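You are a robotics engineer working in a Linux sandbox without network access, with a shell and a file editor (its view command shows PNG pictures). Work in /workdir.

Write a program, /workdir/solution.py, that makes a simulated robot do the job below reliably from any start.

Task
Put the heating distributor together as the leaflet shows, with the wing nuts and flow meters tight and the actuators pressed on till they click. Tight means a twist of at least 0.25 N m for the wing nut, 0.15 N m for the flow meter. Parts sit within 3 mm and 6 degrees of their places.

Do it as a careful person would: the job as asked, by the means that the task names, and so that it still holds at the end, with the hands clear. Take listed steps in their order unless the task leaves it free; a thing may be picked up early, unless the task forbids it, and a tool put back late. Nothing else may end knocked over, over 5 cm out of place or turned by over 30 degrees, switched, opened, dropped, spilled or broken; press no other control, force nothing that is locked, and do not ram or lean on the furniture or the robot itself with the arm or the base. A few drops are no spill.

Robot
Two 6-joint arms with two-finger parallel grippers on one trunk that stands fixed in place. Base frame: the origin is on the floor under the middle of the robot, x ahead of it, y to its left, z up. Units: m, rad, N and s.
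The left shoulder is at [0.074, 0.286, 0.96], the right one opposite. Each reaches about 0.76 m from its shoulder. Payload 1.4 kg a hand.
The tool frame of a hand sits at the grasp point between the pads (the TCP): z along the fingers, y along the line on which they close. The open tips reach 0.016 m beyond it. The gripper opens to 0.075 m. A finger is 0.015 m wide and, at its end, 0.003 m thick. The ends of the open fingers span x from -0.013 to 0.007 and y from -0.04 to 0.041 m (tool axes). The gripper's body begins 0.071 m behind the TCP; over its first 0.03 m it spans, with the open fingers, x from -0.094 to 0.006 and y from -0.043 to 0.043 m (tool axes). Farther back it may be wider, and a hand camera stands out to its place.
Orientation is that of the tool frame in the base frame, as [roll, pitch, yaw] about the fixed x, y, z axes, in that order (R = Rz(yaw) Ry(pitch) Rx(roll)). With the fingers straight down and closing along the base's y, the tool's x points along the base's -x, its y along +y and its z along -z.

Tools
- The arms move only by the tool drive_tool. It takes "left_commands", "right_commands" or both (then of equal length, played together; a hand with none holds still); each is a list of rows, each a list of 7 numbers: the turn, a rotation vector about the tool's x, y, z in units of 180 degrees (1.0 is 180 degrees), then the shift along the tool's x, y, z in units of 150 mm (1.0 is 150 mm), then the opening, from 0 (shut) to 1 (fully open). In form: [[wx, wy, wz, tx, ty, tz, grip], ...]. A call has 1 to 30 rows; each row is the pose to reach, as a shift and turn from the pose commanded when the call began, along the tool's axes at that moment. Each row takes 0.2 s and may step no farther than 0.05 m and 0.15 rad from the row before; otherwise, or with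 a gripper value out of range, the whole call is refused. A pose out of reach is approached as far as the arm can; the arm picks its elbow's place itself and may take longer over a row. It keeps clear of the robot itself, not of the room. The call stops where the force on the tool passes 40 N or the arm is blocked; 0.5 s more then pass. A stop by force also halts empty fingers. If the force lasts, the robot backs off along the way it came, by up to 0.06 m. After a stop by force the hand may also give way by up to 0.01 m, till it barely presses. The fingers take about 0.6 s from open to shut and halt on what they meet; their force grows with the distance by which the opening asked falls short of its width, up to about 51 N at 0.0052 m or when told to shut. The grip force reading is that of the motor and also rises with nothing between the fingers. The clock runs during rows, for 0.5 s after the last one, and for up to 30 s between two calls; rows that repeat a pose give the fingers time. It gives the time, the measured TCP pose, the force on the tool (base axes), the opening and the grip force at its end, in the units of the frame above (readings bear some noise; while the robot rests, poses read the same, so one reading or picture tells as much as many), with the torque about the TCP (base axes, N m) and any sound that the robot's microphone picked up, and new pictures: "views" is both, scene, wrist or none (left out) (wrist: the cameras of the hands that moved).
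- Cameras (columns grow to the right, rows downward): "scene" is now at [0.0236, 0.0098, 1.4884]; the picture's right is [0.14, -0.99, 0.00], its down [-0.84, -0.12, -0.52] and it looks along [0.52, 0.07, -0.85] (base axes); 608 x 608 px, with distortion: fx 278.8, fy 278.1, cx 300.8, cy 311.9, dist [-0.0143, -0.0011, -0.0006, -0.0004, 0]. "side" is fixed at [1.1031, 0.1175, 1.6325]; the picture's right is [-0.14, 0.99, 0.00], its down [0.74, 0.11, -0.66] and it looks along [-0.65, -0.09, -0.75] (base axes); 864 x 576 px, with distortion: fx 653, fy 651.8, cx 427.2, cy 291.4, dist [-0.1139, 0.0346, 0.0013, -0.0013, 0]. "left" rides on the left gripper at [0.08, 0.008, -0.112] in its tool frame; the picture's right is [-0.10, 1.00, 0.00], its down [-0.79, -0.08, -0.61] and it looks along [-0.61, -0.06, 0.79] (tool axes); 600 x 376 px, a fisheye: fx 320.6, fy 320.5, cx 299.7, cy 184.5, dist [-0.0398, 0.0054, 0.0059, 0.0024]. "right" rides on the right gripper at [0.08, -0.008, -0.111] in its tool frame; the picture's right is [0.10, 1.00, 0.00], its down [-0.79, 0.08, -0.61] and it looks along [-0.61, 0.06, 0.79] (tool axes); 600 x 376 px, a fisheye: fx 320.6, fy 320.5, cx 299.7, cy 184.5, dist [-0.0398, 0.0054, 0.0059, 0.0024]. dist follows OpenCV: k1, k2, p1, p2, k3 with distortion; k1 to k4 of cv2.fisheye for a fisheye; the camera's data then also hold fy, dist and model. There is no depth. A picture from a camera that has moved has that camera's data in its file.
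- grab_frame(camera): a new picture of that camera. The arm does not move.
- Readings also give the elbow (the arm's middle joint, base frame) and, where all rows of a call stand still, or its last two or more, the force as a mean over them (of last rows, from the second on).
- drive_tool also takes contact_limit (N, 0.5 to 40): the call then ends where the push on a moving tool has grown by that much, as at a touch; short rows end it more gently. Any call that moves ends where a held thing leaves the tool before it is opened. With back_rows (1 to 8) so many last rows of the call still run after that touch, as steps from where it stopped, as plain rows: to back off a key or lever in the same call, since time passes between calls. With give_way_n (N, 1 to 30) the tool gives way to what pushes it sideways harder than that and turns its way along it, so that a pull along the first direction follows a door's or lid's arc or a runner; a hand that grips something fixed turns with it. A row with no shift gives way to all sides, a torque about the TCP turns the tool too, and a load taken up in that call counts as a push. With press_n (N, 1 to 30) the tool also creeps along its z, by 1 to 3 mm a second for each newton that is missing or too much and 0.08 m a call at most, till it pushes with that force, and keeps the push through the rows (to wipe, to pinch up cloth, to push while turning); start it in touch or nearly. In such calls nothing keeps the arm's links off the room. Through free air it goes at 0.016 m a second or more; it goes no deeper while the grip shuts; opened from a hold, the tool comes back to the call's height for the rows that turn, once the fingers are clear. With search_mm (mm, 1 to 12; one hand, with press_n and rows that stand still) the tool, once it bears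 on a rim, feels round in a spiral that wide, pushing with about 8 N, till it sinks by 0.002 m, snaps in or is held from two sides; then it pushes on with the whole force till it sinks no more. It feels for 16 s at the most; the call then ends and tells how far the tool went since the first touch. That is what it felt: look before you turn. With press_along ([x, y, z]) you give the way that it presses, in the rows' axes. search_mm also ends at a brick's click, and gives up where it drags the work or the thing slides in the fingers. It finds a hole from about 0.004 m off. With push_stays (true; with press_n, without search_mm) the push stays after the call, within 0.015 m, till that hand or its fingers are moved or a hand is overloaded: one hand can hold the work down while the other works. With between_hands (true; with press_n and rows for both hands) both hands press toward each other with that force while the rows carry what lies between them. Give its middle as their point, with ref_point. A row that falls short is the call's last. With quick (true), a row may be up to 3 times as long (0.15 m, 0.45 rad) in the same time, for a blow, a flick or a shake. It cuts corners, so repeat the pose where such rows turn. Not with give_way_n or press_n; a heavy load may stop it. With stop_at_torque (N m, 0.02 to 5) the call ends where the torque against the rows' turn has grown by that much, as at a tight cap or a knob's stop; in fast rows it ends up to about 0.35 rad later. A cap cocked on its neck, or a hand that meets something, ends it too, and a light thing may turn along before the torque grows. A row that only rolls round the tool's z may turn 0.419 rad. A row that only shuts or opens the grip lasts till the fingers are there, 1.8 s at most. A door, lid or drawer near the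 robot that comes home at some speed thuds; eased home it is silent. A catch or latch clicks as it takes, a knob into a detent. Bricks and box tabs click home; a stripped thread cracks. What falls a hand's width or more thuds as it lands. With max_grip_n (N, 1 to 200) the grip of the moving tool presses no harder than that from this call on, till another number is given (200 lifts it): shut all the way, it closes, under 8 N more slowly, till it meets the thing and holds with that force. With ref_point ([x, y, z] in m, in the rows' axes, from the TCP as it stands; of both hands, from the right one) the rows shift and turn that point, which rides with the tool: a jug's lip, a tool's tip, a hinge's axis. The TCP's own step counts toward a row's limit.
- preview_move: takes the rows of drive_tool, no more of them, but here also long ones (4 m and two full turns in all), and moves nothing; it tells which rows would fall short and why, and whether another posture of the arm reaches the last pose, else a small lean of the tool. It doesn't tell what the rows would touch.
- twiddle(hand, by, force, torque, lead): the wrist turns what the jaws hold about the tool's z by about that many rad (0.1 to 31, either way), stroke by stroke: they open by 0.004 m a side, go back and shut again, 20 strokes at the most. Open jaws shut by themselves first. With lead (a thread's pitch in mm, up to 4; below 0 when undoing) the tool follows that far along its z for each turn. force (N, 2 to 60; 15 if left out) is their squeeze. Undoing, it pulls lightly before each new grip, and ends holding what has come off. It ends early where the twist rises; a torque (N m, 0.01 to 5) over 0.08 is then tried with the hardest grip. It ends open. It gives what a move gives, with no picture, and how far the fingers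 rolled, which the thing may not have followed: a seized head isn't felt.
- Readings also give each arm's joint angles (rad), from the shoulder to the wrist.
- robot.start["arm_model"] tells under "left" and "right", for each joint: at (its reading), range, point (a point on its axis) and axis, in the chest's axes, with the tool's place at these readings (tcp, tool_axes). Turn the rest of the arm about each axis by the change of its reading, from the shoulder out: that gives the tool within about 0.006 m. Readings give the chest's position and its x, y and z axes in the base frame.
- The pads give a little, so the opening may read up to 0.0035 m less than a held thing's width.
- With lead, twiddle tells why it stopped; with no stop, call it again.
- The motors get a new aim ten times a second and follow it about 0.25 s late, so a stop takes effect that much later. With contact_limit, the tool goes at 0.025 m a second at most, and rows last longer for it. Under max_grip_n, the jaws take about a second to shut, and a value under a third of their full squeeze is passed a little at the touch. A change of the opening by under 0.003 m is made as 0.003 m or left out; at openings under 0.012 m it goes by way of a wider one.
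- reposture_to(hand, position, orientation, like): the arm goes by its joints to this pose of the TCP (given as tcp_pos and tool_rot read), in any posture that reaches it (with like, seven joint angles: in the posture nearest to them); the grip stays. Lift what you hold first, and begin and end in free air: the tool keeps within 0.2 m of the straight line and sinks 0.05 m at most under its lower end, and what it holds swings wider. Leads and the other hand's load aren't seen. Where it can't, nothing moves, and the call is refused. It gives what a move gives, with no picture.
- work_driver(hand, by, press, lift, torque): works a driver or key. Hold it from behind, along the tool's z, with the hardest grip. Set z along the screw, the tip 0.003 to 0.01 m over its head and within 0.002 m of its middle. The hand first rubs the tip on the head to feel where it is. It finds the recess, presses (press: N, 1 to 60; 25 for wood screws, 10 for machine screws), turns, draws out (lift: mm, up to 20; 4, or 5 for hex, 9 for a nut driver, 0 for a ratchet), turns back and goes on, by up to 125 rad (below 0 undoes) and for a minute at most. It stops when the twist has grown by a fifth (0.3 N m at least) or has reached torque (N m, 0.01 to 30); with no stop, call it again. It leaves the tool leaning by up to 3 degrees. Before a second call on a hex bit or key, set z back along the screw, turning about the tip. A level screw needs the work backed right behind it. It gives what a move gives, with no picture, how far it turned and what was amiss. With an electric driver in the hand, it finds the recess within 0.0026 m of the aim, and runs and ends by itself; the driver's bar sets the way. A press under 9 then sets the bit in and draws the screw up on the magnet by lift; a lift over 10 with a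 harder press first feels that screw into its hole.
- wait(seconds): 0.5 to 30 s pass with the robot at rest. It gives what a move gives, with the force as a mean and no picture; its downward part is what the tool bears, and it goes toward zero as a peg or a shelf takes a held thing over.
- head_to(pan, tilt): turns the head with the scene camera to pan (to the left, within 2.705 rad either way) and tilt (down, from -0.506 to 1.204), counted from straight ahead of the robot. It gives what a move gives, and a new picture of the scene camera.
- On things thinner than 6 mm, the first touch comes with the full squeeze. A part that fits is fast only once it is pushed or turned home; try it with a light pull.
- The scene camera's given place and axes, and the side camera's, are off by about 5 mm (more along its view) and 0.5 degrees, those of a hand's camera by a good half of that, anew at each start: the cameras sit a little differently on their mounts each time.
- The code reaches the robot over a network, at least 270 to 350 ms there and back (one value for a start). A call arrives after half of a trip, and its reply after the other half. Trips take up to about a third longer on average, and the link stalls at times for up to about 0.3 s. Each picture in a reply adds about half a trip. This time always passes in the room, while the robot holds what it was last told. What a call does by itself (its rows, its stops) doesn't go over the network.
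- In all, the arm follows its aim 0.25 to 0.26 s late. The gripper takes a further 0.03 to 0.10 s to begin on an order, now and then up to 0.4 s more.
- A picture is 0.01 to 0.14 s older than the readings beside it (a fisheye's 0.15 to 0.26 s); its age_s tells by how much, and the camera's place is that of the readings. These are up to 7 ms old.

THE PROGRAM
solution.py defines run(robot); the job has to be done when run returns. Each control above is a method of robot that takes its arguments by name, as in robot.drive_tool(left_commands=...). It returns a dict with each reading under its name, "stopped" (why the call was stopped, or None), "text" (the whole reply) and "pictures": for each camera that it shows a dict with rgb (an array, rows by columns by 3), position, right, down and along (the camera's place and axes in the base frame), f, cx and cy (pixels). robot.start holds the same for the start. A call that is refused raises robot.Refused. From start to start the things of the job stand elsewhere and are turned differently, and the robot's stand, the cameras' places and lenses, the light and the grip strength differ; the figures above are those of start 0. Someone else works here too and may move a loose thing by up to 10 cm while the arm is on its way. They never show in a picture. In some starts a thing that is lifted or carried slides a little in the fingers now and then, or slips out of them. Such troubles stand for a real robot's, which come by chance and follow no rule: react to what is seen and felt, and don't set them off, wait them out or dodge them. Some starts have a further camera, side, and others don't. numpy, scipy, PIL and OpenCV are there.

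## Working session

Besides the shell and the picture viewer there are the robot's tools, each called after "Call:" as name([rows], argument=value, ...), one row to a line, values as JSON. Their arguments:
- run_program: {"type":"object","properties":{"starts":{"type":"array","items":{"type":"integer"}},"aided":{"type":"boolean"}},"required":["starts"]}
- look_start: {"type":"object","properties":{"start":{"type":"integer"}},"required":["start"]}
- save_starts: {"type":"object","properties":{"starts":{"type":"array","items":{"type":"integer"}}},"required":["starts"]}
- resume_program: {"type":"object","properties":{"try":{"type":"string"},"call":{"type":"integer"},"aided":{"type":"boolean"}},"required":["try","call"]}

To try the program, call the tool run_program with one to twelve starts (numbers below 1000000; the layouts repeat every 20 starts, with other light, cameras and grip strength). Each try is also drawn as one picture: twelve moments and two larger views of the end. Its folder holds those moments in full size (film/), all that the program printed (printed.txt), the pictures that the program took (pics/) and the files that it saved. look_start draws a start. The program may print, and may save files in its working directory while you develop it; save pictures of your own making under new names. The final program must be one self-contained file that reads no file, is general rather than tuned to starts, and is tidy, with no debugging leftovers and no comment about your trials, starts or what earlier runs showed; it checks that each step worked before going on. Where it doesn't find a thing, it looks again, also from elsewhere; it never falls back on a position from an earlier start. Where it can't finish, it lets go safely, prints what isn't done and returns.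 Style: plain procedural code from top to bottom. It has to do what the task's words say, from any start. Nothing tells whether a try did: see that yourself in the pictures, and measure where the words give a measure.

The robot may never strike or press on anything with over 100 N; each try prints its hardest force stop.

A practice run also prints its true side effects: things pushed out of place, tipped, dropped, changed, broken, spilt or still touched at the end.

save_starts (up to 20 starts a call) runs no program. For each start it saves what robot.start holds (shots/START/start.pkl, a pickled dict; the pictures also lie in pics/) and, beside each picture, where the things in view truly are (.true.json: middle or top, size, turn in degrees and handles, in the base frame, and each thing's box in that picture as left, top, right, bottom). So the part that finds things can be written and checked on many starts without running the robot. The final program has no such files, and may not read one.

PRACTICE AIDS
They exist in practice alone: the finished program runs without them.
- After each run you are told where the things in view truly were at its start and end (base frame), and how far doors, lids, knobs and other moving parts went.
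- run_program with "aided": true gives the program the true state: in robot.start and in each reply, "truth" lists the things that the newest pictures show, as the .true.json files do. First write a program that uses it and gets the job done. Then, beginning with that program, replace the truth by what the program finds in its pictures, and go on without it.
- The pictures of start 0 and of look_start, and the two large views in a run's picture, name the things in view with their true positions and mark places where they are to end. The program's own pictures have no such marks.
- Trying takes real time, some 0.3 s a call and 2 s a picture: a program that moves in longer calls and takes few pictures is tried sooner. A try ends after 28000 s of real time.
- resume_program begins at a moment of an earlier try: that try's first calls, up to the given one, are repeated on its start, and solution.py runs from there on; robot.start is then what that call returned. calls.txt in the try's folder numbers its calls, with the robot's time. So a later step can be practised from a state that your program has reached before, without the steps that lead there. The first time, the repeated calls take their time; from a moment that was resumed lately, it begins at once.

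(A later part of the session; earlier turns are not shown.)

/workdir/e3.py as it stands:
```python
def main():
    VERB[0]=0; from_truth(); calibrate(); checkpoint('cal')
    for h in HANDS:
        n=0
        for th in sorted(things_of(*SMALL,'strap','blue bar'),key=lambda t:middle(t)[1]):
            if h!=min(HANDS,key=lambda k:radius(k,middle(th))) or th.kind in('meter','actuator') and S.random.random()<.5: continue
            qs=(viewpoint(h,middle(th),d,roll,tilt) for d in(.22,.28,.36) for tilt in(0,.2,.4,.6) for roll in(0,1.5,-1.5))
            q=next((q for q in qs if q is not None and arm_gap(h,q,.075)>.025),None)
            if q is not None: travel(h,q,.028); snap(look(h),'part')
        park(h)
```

```bash
cd /workdir; ls; wc -l src/*.py e1.py e2.py e3.py
```

```text
b1.pkl
b1.py
b2.py
build.py
bundle.py
c1.py
c2.py
c3.py
c4.py
cal.pkl
cam0.py
dump.py
e1.py
e2.py
e3.py
exp.py
g1.py
g2.py
g3.py
g4.py
g5.py
g6.py
g7.py
g8.py
g9.py
id1.py
id2.py
id3.py
k.py
k1.py
lg.sh
lib0.py
off.py
pan.py
pics
pl.py
runs
sheet.py
shots
solution.py
src
start0
sv.py
t.py
t1.py
t1.txt
t2.txt
v
vis0.py
   68 src/dev.py
  297 src/p1_base.py
  147 src/p2_shapes.py
  176 src/p3_vision.py
  138 src/p4_plan.py
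   74 src/p5_calib.py
  145 src/p6_carry.py
  137 src/p7_skills.py
   31 src/p8_screw.py
   24 e1.py
   20 e2.py
   10 e3.py
 1267 total
```

```bash
cd /workdir; cat src/p1_base.py
```

```text
"""Assemble the heating distributor: bars, straps, wing nuts, flow meters, actuators.

Lengths are in metres unless a name or docstring says mm. A pose is a 4x4 matrix in the base frame.
"""
import functools
import itertools
from types import SimpleNamespace

import cv2
import numpy as np
from scipy.optimize import least_squares
from scipy.spatial import ConvexHull
from scipy.spatial.transform import Rotation

TABLE = 0.74
HANDS = ('left', 'right')
X, Y, Z = np.eye(3)
S = SimpleNamespace()


class Setback(Exception):
    """A step did not work out; the caller looks again and retries."""


# ---------------------------------------------------------------- geometry

def unit(v):
    return v / (np.linalg.norm(v, axis=-1, keepdims=True) + 1e-12)


def spin(axis, angle):
    """Rotation matrix about the x (0), y (1) or z (2) axis."""
    i, j = (axis + 1) % 3, (axis + 2) % 3
    matrix = np.eye(3)
    matrix[i, i] = matrix[j, j] = np.cos(angle)
    matrix[j, i] = np.sin(angle)
    matrix[i, j] = -matrix[j, i]
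    return matrix


def pose(position=(0, 0, 0), rotation=np.eye(3)):
    matrix = np.eye(4)
    matrix[:3, :3], matrix[:3, 3] = rotation, position
    return matrix


def inverse(a):
    return pose(-a[:3, :3].T @ a[:3, 3], a[:3, :3].T)


def apply(a, points):
    return np.asarray(points, float) @ a[:3, :3].T + a[:3, 3]


def to_vector(a):
    return np.r_[a[:3, 3], Rotation.from_matrix(a[:3, :3]).as_rotvec()]


def from_vector(v):
    return pose(v[:3], Rotation.from_rotvec(np.array(v[3:], float)).as_matrix())


def lifted(a, height):
    return pose(Z * height) @ a


def backed(a, distance):
    return a @ pose(-Z * distance)


def apart(a, b):
    """Distance and angle between two poses."""
    step = to_vector(inverse(a) @ b)
    return np.linalg.norm(step[:3]), np.linalg.norm(step[3:])


def heading(v):
    return np.arctan2(v[1], v[0])


# ---------------------------------------------------------------- arm kinematics
# Joints: base yaw, shoulder, elbow, wrist pitch, wrist yaw, roll.

BASE = {'left': np.array([0.06, 0.3, 0.96]), 'right': np.array([0.06, -0.3, 0.96])}
SIGN = {'left': np.array([-1, 1, 1, 1, -1, -1]), 'right': np.ones(6)}
LOW = np.array([-2.5, -1.535, 0.33, -1.535, -1.535, -2.059])
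HIGH = np.array([2.5, 2.059, 3.054, 1.535, 1.535, 2.059])
AXES = (2, 1, 1, 1, 0, 2)
LINKS = np.array([[0.02, 0, 0], [0, 0, 0.264], [-0.06, 0, 0.245], [0, 0, 0.074], [0, 0, 0], [0.044, 0, 0.1663]])
FRICTION = np.array([[-4.8, -24, -20, -15, -13.7, -12], [3.4, 17, 14, 14, 12.7, 10]]) / 1000
STIFFNESS = np.array([80, 80, 80, 10, 10, 10])
BAR_CENTRE, BAR_WEIGHT = np.array([-0.016, 0, 0]), 7.5
BACKLASH = np.array([0.0029, 0.001, 0.0004, 0.0008, 0.0023, 0.0008])


def chain(hand, q):
    """The tool pose, and a point on and the direction of each joint axis."""
    rotation, point, points, axes = np.eye(3), BASE[hand], [], []
    for axis, angle, link in zip(AXES, q, LINKS):
        points.append(point)
        axes.append(rotation[:, axis])
        rotation = rotation @ spin(axis, angle)
        point = point + rotation @ link
    return pose(point, rotation), np.array(points), np.array(axes)


def forward(hand, q):
    return chain(hand, q)[0]


def solve_many(hand, tools):
    """Joint angles for an array of tool poses; a pose out of reach gets a straight elbow."""
    rotation = tools[..., :3, :3]
    wrist = tools[..., :3, 3] - rotation @ LINKS[5] - BASE[hand]
    yaw = np.arctan2(wrist[..., 1], wrist[..., 0])
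    ahead = np.cos(yaw) * rotation[..., 0, 2] + np.sin(yaw) * rotation[..., 1, 2]
    aside = np.cos(yaw)[..., None] * rotation[..., 1, :] - np.sin(yaw)[..., None] * rotation[..., 0, :]
    pitch = np.arctan2(ahead, rotation[..., 2, 2]) % (2 * np.pi)
    out = np.hypot(wrist[..., 0], wrist[..., 1]) - LINKS[0, 0] - LINKS[3, 2] * np.sin(pitch)
    up = wrist[..., 2] - LINKS[3, 2] * np.cos(pitch)
    upper, fore = LINKS[1, 2], np.hypot(LINKS[2, 0], LINKS[2, 2])
    bend = np.arccos(np.clip((out ** 2 + up ** 2 - upper ** 2 - fore ** 2) / (2 * upper * fore), -1, 1))
    shoulder = np.arctan2(out, up) - np.arctan2(fore * np.sin(bend), upper + fore * np.cos(bend))
    elbow = bend + np.arctan2(-LINKS[2, 0], LINKS[2, 2])
    return np.stack([yaw, shoulder, elbow, pitch - shoulder - elbow, -np.arcsin(np.clip(aside[..., 2], -1, 1)),
                     np.arctan2(aside[..., 0], aside[..., 1])], -1)


def solve_joints(hand, tool, margin=0.0):
    """Joint angles that reach a tool pose and stay `margin` inside their limits, or None."""
    q = solve_many(hand, tool)
    return q if slack(hand, q) >= margin else None


def slack(hand, q):
    """How far the joints are from their limits, as the motors read them."""
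    read = q - S.arm[hand].offset
    return np.minimum(read - LOW, HIGH - read).min(-1)


def pointing(azimuth, tilt=0.0, roll=0.0):
    """Tool rotation with the fingers down, tipped towards an azimuth; at no roll the camera trails."""
    return spin(2, azimuth) @ spin(1, -tilt) @ spin(2, roll) @ np.diag([-1.0, 1, -1])


def bearing(hand, point):
    return heading(point - BASE[hand])


def radius(hand, point):
    return np.linalg.norm((point - BASE[hand])[:2])


# ---------------------------------------------------------------- moving the arms
# A joint stops short of its aim by its friction and yields to loads, so the aims run ahead of the path.

def begin(robot):
    S.robot, S.reply, S.things, S.arm = robot, robot.start, [], {}
    S.random = np.random.default_rng(0)
    for hand in HANDS:
        S.arm[hand] = SimpleNamespace(offset=np.zeros(6), mount=np.eye(4), side=np.zeros(6), lag=FRICTION.copy(),
                                      aim=None, width=0.075, load=None, hold=None, weight=0.0)
        take_over(hand)


def jacobian(hand, q, point):
    _, points, axes = chain(hand, q)
    return np.hstack([np.cross(axes, point - points), axes]).T


def readings(hand):
    """The motors' angles, refined by the steadier reading of the tool's pose."""
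    q = SIGN[hand] * (np.array(S.reply[hand + '_joint angles'])[[0, 1, 3, 4, 5, 6]] - [0, 0, 0, 0, np.pi / 2, 0])
    tool, weight = forward(hand, q), np.repeat([8.0, 1.5], 3)
    turn = Rotation.from_euler('xyz', S.reply[hand + '_tool_rot']) * Rotation.from_matrix(tool[:3, :3].T)
    miss = weight * np.r_[S.reply[hand + '_tcp_pos'] - tool[:3, 3], turn.as_rotvec()]
    effect = weight[:, None] * jacobian(hand, q, tool[:3, 3])
    return q + np.linalg.solve(effect.T @ effect + 0.2 * np.eye(6), effect.T @ miss)


def joints(hand):
    return readings(hand) + S.arm[hand].offset - BACKLASH * S.arm[hand].side


def tool_pose(hand):
    return forward(hand, joints(hand))


def opening(hand):
    return S.reply[hand + '_opening']


def take_over(hand):
    """Command the pose that the arm has, so that its aim is known again."""
    S.arm[hand].aim = readings(hand)
    tool = forward(hand, S.arm[hand].aim)
    try:
        S.reply = S.robot.reposture_to(hand=hand, position=tool[:3, 3].tolist(), like=list(S.reply[hand + '_joint angles']),
                                       orientation=Rotation.from_matrix(tool[:3, :3]).as_euler('xyz').tolist())
    except S.robot.Refused:
        pass


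def drive(hand, aims, width=None, **options):
    """Send motor aims as rows. Returns whether all of them were played."""
    arm = S.arm[hand]
    steps = [] if width is None or abs(width - arm.width) < 0.001 else [arm.aim]
    arm.width = arm.width if width is None else float(np.clip(width, 0, 0.075))
    for before, after in zip([arm.aim] + list(aims), aims):
        distance, angle = apart(forward(hand, before), forward(hand, after))
        count = int(max(distance / 0.04, angle / 0.125, np.abs(after - before).max() / 0.2)) + 1
        steps += list(np.linspace(before, after, count + 1)[1:])
    for first in range(0, len(steps), 30):
        part, start = steps[first:first + 30], inverse(forward(hand, arm.aim))
        rows = [np.r_[to_vector(start @ forward(hand, q))[[3, 4, 5, 0, 1, 2]], arm.width] for q in part]
        rows = np.array(rows) / [np.pi, np.pi, np.pi, 0.15, 0.15, 0.15, 0.075]
        S.reply = S.robot.drive_tool(**{hand + '_commands': rows.tolist()}, **options)
        arm.aim = part[-1]
        if S.reply['stopped'] or 'out of reach' in S.reply['text']:
            take_over(hand)
            return False
    return True


def aim_for(hand, q, lead, push=0.0):
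    """The aim that brings the joints to `q` from the side `lead`, bearing the load and pushing down."""
    arm, tool = S.arm[hand], forward(hand, q)
    aim = q - arm.offset + arm.lag.mean(0) + lead * (arm.lag[1] - arm.lag[0]) / 2
    aim += BACKLASH * np.where(lead == 0, arm.side, lead) - push * jacobian(hand, q, tool[:3, 3])[2] / STIFFNESS
    if arm.weight:
        aim += arm.weight * jacobian(hand, q, apply(tool @ arm.hold, BAR_CENTRE))[2] / STIFFNESS
    return np.clip(aim, LOW + 0.01, HIGH - 0.01)


def follow(hand, path, width=None, free=True, push=0.0, **options):
    """Move through joint positions, one row each. A free move teaches how far the joints lag."""
    arm = S.arm[hand]
    before = readings(hand)
    start = last = joints(hand)
    lead, side, aims = np.zeros(6), arm.side, []
    for q in path:
        moving = np.abs(q - last) > 0.0012
        lead, last = np.where(moving, np.sign(q - last), lead), np.where(moving, q, last)
        aims += [] if aims else [aim_for(hand, start, 0.7 * lead)]
        aims.append(aim_for(hand, q, lead, push * min(1, len(aims) / min(len(path), 4))))
    done = drive(hand, aims + aims[-1:], width, **options)
    moved = readings(hand) - before
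    arm.side = np.where(np.abs(np.array(path) - start).max(0) > 0.03, lead, np.clip(side + moved / BACKLASH, -1, 1))
    if free and done:
        miss = np.clip(path[-1] - joints(hand), -0.02, 0.02)
        arm.lag = np.clip(arm.lag + 0.4 * miss * [lead < 0, lead > 0], FRICTION - 0.02, FRICTION + 0.02)
    return done


def straight(hand, start, goal, stride=0.01):
    """Joint positions along a straight line of the tool, or None."""
    distance, angle = apart(start, goal)
    count = int(max(distance / stride, angle / (6 * stride))) + 1
    step = to_vector(inverse(start) @ goal)
    path = [solve_joints(hand, start @ from_vector(step * k / count)) for k in range(1, count + 1)]
    return None if any(q is None for q in path) else path


def shift(hand, goal, stride=0.01, **options):
    path = straight(hand, tool_pose(hand), goal, stride)
    if path is None:
        raise Setback('the %s arm cannot go straight to its goal' % hand)
    return follow(hand, path, **options)


def settle(hand, goal, point, way, within, slop=(0.004, 0.03)):
    """Bring a point of the tool frame onto the line along `way` through its goal.

    The last millimetres are left to the wrist, which sticks least. `slop` is the error along the line and the
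    angle that may remain.
    """
    across = np.eye(3) - np.outer(way, way)
    for attempt in range(9):
        q = joints(hand)
        tool = forward(hand, q)
        miss = apply(goal, point) - apply(tool, point)
        rough = abs(miss @ way) > slop[0] or apart(tool, goal)[1] > slop[1] or np.linalg.norm(across @ miss) > 0.005
        if rough and attempt < 4:
            shift(hand, goal, 0.005)
        elif np.linalg.norm(across @ miss) > within:
            effect = across @ jacobian(hand, q, apply(tool, point))[:3, 3:5]
            q[3:5] += np.linalg.solve(effect.T @ effect + 1e-4 * np.eye(2), effect.T @ miss)
            follow(hand, [q])
        else:
            break


def set_jaws(hand, width, force=200):
    """Open or shut the fingers, with the joints slack."""
    drive(hand, [aim_for(hand, joints(hand), np.zeros(6))] * 2, width, max_grip_n=force)
```

```bash
cd /workdir; cat src/p2_shapes.py src/p3_vision.py
```

```text
# ---------------------------------------------------------------- shapes, as sets of convex solids (given in mm)

WOOD, STEEL, BRASS, RED, BLUE, WHITE, GREY, HOLE, GLASS, HAND = range(10)
ALONG_X = spin(1, np.pi / 2)


def solid(corners, stuff, pitch=3.0):
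    """A convex solid, with samples (point, direction, both face normals) every `pitch` mm of its edges."""
    corners = np.array(corners, float) / 1000
    hull, samples = ConvexHull(corners), []
    for i, (triangle, neighbours) in enumerate(zip(hull.simplices, hull.neighbors)):
        for k, j in enumerate(neighbours):
            a, b = corners[np.delete(triangle, k)]
            normals, length = hull.equations[[i, j], :3], np.linalg.norm(b - a)
            if pitch and j > i and normals[0] @ normals[1] < 0.99999 and length > 0.0008:
                count = max(1, round(1000 * length / pitch))
                samples += [np.r_[a + (b - a) * (n + 0.5) / count, (b - a) / length, normals.ravel()]
                            for n in range(count)]
    distinct = np.unique(hull.equations.round(5) + 0.0, axis=0, return_index=True)[1]
    return SimpleNamespace(planes=hull.equations[distinct], edges=np.reshape(samples, (-1, 12)),
                           triangles=corners[hull.simplices], stuff=stuff)


def box(xs, ys, zs, stuff, pitch=3.0):
    return solid(list(itertools.product(xs, ys, zs)), stuff, pitch)


def rod(rings, stuff, at=(0, 0, 0), turn=np.eye(3), sides=20, pitch=2.0):
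    """A body of revolution through rings of (radius, height)."""
    grow = 1 if sides < 10 else 2 / (1 + np.cos(np.pi / sides))
    corners = [spin(2, 2 * np.pi * k / sides) @ (grow * r, 0, z) for r, z in rings for k in range(sides)]
    return solid(apply(pose(at, turn), corners), stuff, pitch)


def shape(solids):
    triangles = np.vstack([s.triangles for s in solids])
    low, high = triangles.min((0, 1)), triangles.max((0, 1))
    return SimpleNamespace(planes=np.vstack([s.planes for s in solids]), triangles=triangles,
                           first=np.cumsum([0] + [len(s.planes) for s in solids[:-1]]),
                           stuff=np.array([s.stuff for s in solids]), edges=np.vstack([s.edges for s in solids]),
                           edge_stuff=np.repeat([s.stuff for s in solids], [len(s.edges) for s in solids]),
                           low=low, high=high, corners=np.array(list(itertools.product(*zip(low, high)))))


def skin(form, pitch):
    """Points about `pitch` apart all over a shape."""
    points = [form.triangles.reshape(-1, 3)]
    for corners in form.triangles:
        n = int(np.linalg.norm(corners - corners[[1, 2, 0]], axis=1).max() / pitch) + 1
        points.append(np.array([(i, j, n - i - j) for i in range(n + 1) for j in range(n + 1 - i)]) / n @ corners)
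    points = np.vstack(points)
    return points[np.unique((points / pitch).round(), axis=0, return_index=True)[1]]


def stand_shape():
    """Origin on the table under the middle; FLOW lies at +y and the valve ends go to -x."""
    solids = [box((-135, 135), (-98, 98), (0, 18), WOOD),
              box((-88.1, 88.1), (18.9, 91.1), (18, 18.3), RED), box((-88.1, 88.1), (-91.1, -18.9), (18, 18.3), BLUE)]
    for side in (-1, 1):
        across = (side * 95, side * 115)
        solids += [box(across, (-75, 75), (18, 50), STEEL, 6), box(across, (-93, 93), (18, 21), STEEL, 0),
                   rod([(3.9, 50), (3.9, 105), (3, 106)], STEEL, (side * 105, 0, 0), sides=12, pitch=3)]
        solids += [box(across, (y - 2, y + 2), (50, 70), STEEL, 0) for y in (-75, -35, 35, 75)]
    return shape(solids)


def bar_shape(colour):
    """Origin in the middle of the tube, bosses up, valve end at -x."""
    section = [(y * a, z * b) for y, z in ((16.9, 12), (15.5, 15.5), (12, 16.9)) for a in (-1, 1) for b in (-1, 1)]
    solids = [solid([(x, y, z) for x in (-119, 119) for y, z in section], STEEL, 6),
              rod([(21, 119), (21, 130)], BRASS, turn=ALONG_X, sides=8), box((130, 138), (-7.3, 7.3), (-7.3, 7.3), BRASS),
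              rod([(21, -130), (21, -119)], BRASS, turn=ALONG_X, sides=8),
              rod([(13.9, -168), (13.9, -130)], STEEL, turn=ALONG_X, sides=14, pitch=4),
              box((-172, -127.3), (-5.3, 5.3), (23.8, 33.8), colour)]
    solids += [box((-90, 90), (side * 16.9, side * 17.1), (-5.2, 5.2), colour, 5) for side in (-1, 1)]
    for x in (-50, 0, 50):
        r = 13 if colour == RED else 13.9
        solids += [rod([(10, -41), (10, -16.9)], BRASS, (x, 0, 0), sides=10, pitch=4),
                   rod([(r, 16.9), (r, 27.3), (r - 0.7, 28)], BRASS, (x, 0, 0))]
    return shape(solids)


def strap_shape():
    """Origin on the table under the hole, length along y."""
    hole = [(4.9 * np.cos(a), 4.9 * np.sin(a)) for a in np.linspace(0, 2 * np.pi, 13)]
    rim = [(11, 0), (11, 6), (11, 77), (0, 77), (-11, 77), (-11, 6), (-11, 0)]
    rim += [(-x, -y) for x, y in rim[1:]]
    plate = [solid([(x, y, z) for x, y in hole[k:k + 2] + rim[k:k + 2] for z in (12, 15)], STEEL) for k in range(12)]
    return shape(plate + [box((-11, 11), (side * 74, side * 77), (0, 12), STEEL) for side in (-1, 1)])


def nut_shape():
    """Like the other small parts: origin in the middle of the underside, axis along z. Wings along x."""
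    outline = [(7, 1.5), (16.4, 6.9), (20.9, 17), (17.4, 22), (11.7, 20.9), (7, 11.7)]
    wings = [solid([(side * x, y, z) for x, z in outline for y in (-1.4, 1.4)], STEEL, 1.2) for side in (-1, 1)]
    return shape([rod([(8.3, 0), (8.3, 10)], STEEL)] + wings)


def meter_shape():
    return shape([rod([(5.9, 0), (6.8, 1), (6.8, 11)], BRASS, sides=14), rod([(11.6, 11), (11.6, 16)], BRASS, sides=12),
                  rod([(11.5, 16), (13, 17.5), (13, 32.5), (11.5, 34)], RED),
                  rod([(7.2, 34), (7.2, 62), (5.2, 64)], GLASS, sides=14)])


def actuator_shape():
    return shape([rod([(18, 0), (18, 14.7)], GREY, sides=24), rod([(14.8, -0.2), (14.8, 0.2)], HOLE, sides=24),
                  rod([(18, 14.7), (20, 17.2), (20, 45.6), (16.4, 50)], WHITE, sides=24),
                  rod([(7.4, 50), (7.4, 52.5)], BLUE, sides=14)])


@functools.lru_cache(None)
def finger_shape(width):
    """Both fingers in the tool frame at an opening in mm."""
    tip = [(5.9, 0, 16), (5.9, 3, 16), (-7.5, 0, 14.5), (-7.5, 2, 14.5)]
    knee = [(7, 0, -11), (-25.9, 0, -11), (6.1, 7.6, -11), (-25.9, 4, -11)]
    root = [(7, 4, -50), (7.1, 22.5, -50), (-54, 0, -50), (-54, 20, -50)]
    return shape([solid([(x, side * (width / 2 + y), z) for x, y, z in corners], HAND, pitch)
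                  for side in (-1, 1) for corners, pitch in ((tip + knee, 1.5), (knee + root, 3))])


@functools.lru_cache(None)
def palm_shape(width):
    """Finger carriers, body and camera in the tool frame."""
    reach = max(43, width / 2 + 30)
    return shape([box((-95, 8), (-reach, reach), (-71, -52), HAND, 0), box((-94, 8), (-44, 44), (-101, -71), HAND, 0)])


CAMERA = shape([solid([(x, y, z) for x, z in ((69.7, -120), (90.3, -104), (85.6, -140.5), (106, -124.6)) for y in (-21, 21)],
                      HAND, 0), box((-15, 72), (-15, 15), (-134, -114), HAND, 0)])
SHAPES = {'stand': stand_shape(), 'red bar': bar_shape(RED), 'blue bar': bar_shape(BLUE), 'strap': strap_shape(),
          'nut': nut_shape(), 'meter': meter_shape(), 'actuator': actuator_shape(),
          'holder': shape([box((-92, 92), (-28, 28), (0, 22), WOOD)]),
          'rest': shape([box((-115, 115), (-72, 72), (0, 8), WOOD)]
                        + [box((side * 95, side * 115), (-72, 72), (0, 37), WOOD) for side in (-1, 1)])}
TRUNK = shape([box((-80, 145), (-445, 445), (815, 875), HAND, 0), box((-70, 70), (-70, 70), (0, 1500), HAND, 0)])


def add_thing(kind, where, form=None):
    thing = SimpleNamespace(kind=kind, pose=where, shape=form or SHAPES[kind], place=None)
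    S.things.append(thing)
    return thing


def things_of(*kinds):
    return [thing for thing in S.things if thing.kind in kinds]


# ---------------------------------------------------------------- pictures

# Mean and spread of log(R/G), log(B/G) and log(G) for each stuff.
TINT = np.array([[.21, -.33, 4.9], [0, 0, 4.6], [.2, -.8, 4.8], [1.3, .25, 3.8], [-.7, .6, 4.3], [0, 0, 5.2],
                 [-.03, .06, 4.5], [.15, -.25, 3.4], [.03, -.03, 4.8], [0, 0, 4.0]])
SPREAD = np.array([[.05, .08, .4], [.06, .1, .8], [.08, .22, .6], [.35, .2, .5], [.25, .2, .5], [.04, .06, .35],
                   [.05, .08, .5], [.2, .3, .4], [.07, .1, .4], [.05, .05, .5]])


def look(camera):
    """A new picture, with the camera's corrected pose."""
    picture = S.robot.grab_frame(camera=camera)['pictures'][camera]
    left, _, right = np.linalg.svd(np.array([picture['right'], picture['down'], picture['along']]).T)
    view = SimpleNamespace(camera=camera, rgb=picture['rgb'], lens=picture, screens=[],
                           pose=pose(picture['position'], left @ right))
    view.linear = cv2.GaussianBlur((view.rgb.astype(np.float32) / 255) ** 2.2, (0, 0), 0.6)
    if camera in HANDS:
        arm, width = S.arm[camera], round(1000 * opening(camera))
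        view.joints = joints(camera) - arm.offset
        view.mount = inverse(forward(camera, readings(camera))) @ view.pose
        view.tool = tool_pose(camera)
        view.pose = view.tool @ arm.mount @ view.mount
        view.screens = [(finger_shape(width), view.tool), (palm_shape(width), view.tool)]
    return view


def project(view, local):
    """Pixels of points in the camera's frame."""
    lens, k = view.lens, view.lens['dist']
    if lens['model'] == 'fisheye':
        off = np.hypot(local[..., 0], local[..., 1]) + 1e-12
        angle = np.arctan2(off, local[..., 2])
        flat = local[..., :2] * (angle * np.polyval([k[3], k[2], k[1], k[0], 1], angle ** 2) / off)[..., None]
    else:
        a, b = local[..., 0] / local[..., 2], local[..., 1] / local[..., 2]
        r = a * a + b * b
        scale = np.polyval([k[4], k[1], k[0], 1], r)
        flat = np.stack([a * scale + 2 * k[2] * a * b + k[3] * (r + 2 * a * a),
                         b * scale + k[2] * (r + 2 * b * b) + 2 * k[3] * a * b], -1)
    return flat * [lens['f'], lens['fy']] + [lens['cx'], lens['cy']]


def pixels(view, points):
    return project(view, apply(inverse(view.pose), points))


def in_frame(view, points, border=5):
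    local = apply(inverse(view.pose), points)
    at = project(view, local)
    return (unit(local)[..., 2] > 0.3) & np.all((at > border) & (at < np.array(view.rgb.shape[1::-1]) - border), -1)


def rays(view, at):
    """Directions in the base frame through pixels."""
    lens, at = view.lens, np.array(at, float)
    matrix = np.array([[lens['f'], 0, lens['cx']], [0, lens['fy'], lens['cy']], [0, 0, 1]])
    undistort = cv2.fisheye.undistortPoints if lens['model'] == 'fisheye' else cv2.undistortPoints
    flat = undistort(at.reshape(-1, 1, 2), matrix, np.array(lens['dist'], float)).reshape(at.shape)
    return unit(np.concatenate([flat, np.ones_like(flat[..., :1])], -1)) @ view.pose[:3, :3].T


def on_plane(view, at, height):
    ray = rays(view, at)
    return view.pose[:3, 3] + ray * ((height - view.pose[2, 3]) / np.minimum(ray[..., 2:], -1e-3))


def cast(scene, origin, directions):
    """Distance to and stuff of what rays hit first among (shape, pose) pairs; wood where they hit nothing."""
    nearest, stuff = np.full(len(directions), np.inf), np.full(len(directions), WOOD)
    for form, where in scene:
        start, along = apply(inverse(where), origin), directions @ where[:3, :3] + 1e-12
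        ends = np.sort([(form.low - start) / along, (form.high - start) / along], axis=0)
        near = np.nonzero(ends[0].max(1) <= ends[1].min(1))[0]
        slope = along[near] @ form.planes[:, :3].T + 1e-15
        meet = -(form.planes[:, :3] @ start + form.planes[:, 3]) / slope
        enter = np.maximum.reduceat(np.where(slope < 0, meet, -np.inf), form.first, axis=1)
        leave = np.minimum.reduceat(np.where(slope > 0, meet, np.inf), form.first, axis=1)
        enter[(enter > leave) | (enter < 0)] = np.inf
        hit = enter.min(1) < nearest[near]
        nearest[near[hit]], stuff[near[hit]] = enter.min(1)[hit], form.stuff[enter.argmin(1)[hit]]
    return nearest, stuff


def tints(rgb):
    level = np.log(rgb + 10.0)
    return np.stack([level[..., 0] - level[..., 1], level[..., 2] - level[..., 1], level[..., 1]], -1)


# ---------------------------------------------------------------- fitting a shape's outline to a picture

def outline(view, form, where, others):
    """Visible edge samples between two stuffs: the samples, stuff inside and outside, and the way outwards."""
    edges = form.edges
    sight = edges[:, :3] - apply(inverse(where), view.pose[:3, 3])
    rim = ((sight * edges[:, 6:9]).sum(1) < 0) != ((sight * edges[:, 9:]).sum(1) < 0)
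    rim &= in_frame(view, apply(where, edges[:, :3]))
    edges, sight, own = edges[rim], sight[rim], form.edge_stuff[rim]
    distance = np.linalg.norm(sight, axis=1)
    out = unit(np.cross(sight, edges[:, 3:6]))
    out *= np.sign((out * (edges[:, 6:9] + edges[:, 9:])).sum(1) + 1e-9)[:, None]
    probes = np.vstack([unit(sight) + out * k / view.lens['f'] for k in (-0.05, -1.5, 1.5)])
    depth, stuff = cast([(form, where)] + others, view.pose[:3, 3], unit(probes) @ where[:3, :3].T)
    depth, stuff = depth.reshape(3, -1), stuff.reshape(3, -1)
    seen = (depth[0] > distance - 0.002) & (depth[2] > distance - 0.004)
    seen &= (stuff[0] == own) & (stuff[1] == own) & (stuff[2] != own)
    return edges[seen], own[seen], stuff[2, seen], out[seen]


def find_edges(view, form, where, others, reach):
    """For each outline sample: how the pose moves it, how far off the picture's edge is, and how clear it is."""
    edges, inner, outer, out = outline(view, form, where, others)
    if not len(edges):
        return np.zeros((0, 6)), np.zeros(0), np.zeros(0)
    relative = inverse(view.pose) @ where
    local = apply(relative, edges[:, :3])
    at = project(view, local)
    flow = np.stack([(project(view, local + 1e-5 * relative[:3, k]) - at) / 1e-5 for k in range(3)], -1)
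    along = unit(np.einsum('nij,nj->ni', flow, edges[:, 3:6]))
    normal = along[:, ::-1] * [1, -1]
    normal *= np.sign(np.einsum('ni,nij,nj->n', normal, flow, out))[:, None]
    pull = np.einsum('ni,nij->nj', normal, flow)
    steps = np.arange(-reach - 2, reach + 2.1, 0.5)
    line = at[:, None] + steps[:, None] * normal[:, None]
    profile = np.mean([cv2.remap(view.linear, (line + k * along[:, None]).astype(np.float32), None, cv2.INTER_LINEAR,
                                 borderMode=cv2.BORDER_REPLICATE) for k in (-1, 0, 1)], axis=0)
    shown = 255 * profile ** (1 / 2.2)
    tint, contrast = tints(shown), TINT[inner] - TINT[outer]
    weight = contrast / (SPREAD[inner] ** 2 + SPREAD[outer] ** 2)
    likeness = np.einsum('nsk,nk->ns', tint[:, :-8] - tint[:, 8:], weight / (weight * contrast).sum(1)[:, None])
    slope = np.linalg.norm(profile[:, 5:-3] - profile[:, 3:-5], axis=2)
    sharp = np.linalg.norm(shown[:, 5:-3] - shown[:, 3:-5], axis=2)
    peak = (slope[:, 1:-1] >= slope[:, :-2]) & (slope[:, 1:-1] > slope[:, 2:])
    clear = (np.clip((likeness - 0.15) / 0.4, 0, 1) * sharp / (sharp + 8))[:, 1:-1] * peak
    rows, best = np.arange(len(edges)), (clear * np.exp(-0.5 * (steps[5:-5] / reach) ** 2)).argmax(1)
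    a, b, c = (slope[rows, best + k] for k in range(3))
    off = steps[5:-5][best] + 0.5 * np.clip(0.5 * (a - c) / np.minimum(a - 2 * b + c, -1e-6), -1, 1)
    return np.hstack([pull, np.cross(edges[:, :3], pull)]), off, clear[rows, best]


def fit(sightings, guess, doubt, reaches=(10, 7, 5, 3, 2, 2)):
    """Refine a pose. A sighting is (view, shape, shape's pose relative to the fitted one, things in the way).

    `doubt` is the spread of the guess along and about its own axes. Gives the pose, the share and number of
    outline samples that agree, and the information matrix.
    """
    where, prior = guess, np.diag(1 / np.square(doubt))
    for reach in reaches:
        parts = []
        for view, form, relative, others in sightings:
            motion, off, clear = find_edges(view, form, where @ relative, others, reach)
            pull = motion[:, :3] @ relative[:3, :3].T
            turn = motion[:, 3:] @ relative[:3, :3].T + np.cross(relative[:3, 3], pull)
            parts.append(np.column_stack([pull, turn, off, clear]))
        parts = np.vstack(parts)
        motion, off, clear = parts[:, :6], parts[:, 6], parts[:, 7]
        step, strayed = np.zeros(6), to_vector(inverse(guess) @ where)
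        for scale in np.geomspace(reach, max(0.5, reach / 5), 6):
            weight = clear / (1 + ((off - motion @ step) / scale) ** 2) ** 2 / max(1, reach / 3) ** 2
            information = motion.T @ (motion * weight[:, None]) + prior
            step = np.linalg.solve(information, motion.T @ (weight * off) - prior @ strayed)
        where = where @ from_vector(step)
    hits = ((np.abs(off - motion @ step) < 1) & (clear > 0.2)).sum()
    return SimpleNamespace(pose=where, share=hits / max(1, len(off)), hits=hits, information=information)


def scene_around(view, *left_out):
    """What may hide a thing or lie behind it in a view."""
    return view.screens + [(thing.shape, thing.pose) for thing in S.things
                           if thing.kind in SHAPES and not any(thing is other for other in left_out)]


def fit_thing(view, thing, doubt, reaches=(10, 7, 5, 3, 2, 2), guess=None):
    sighting = (view, thing.shape, np.eye(4), scene_around(view, thing))
    return fit([sighting], thing.pose if guess is None else guess, doubt, reaches)
```

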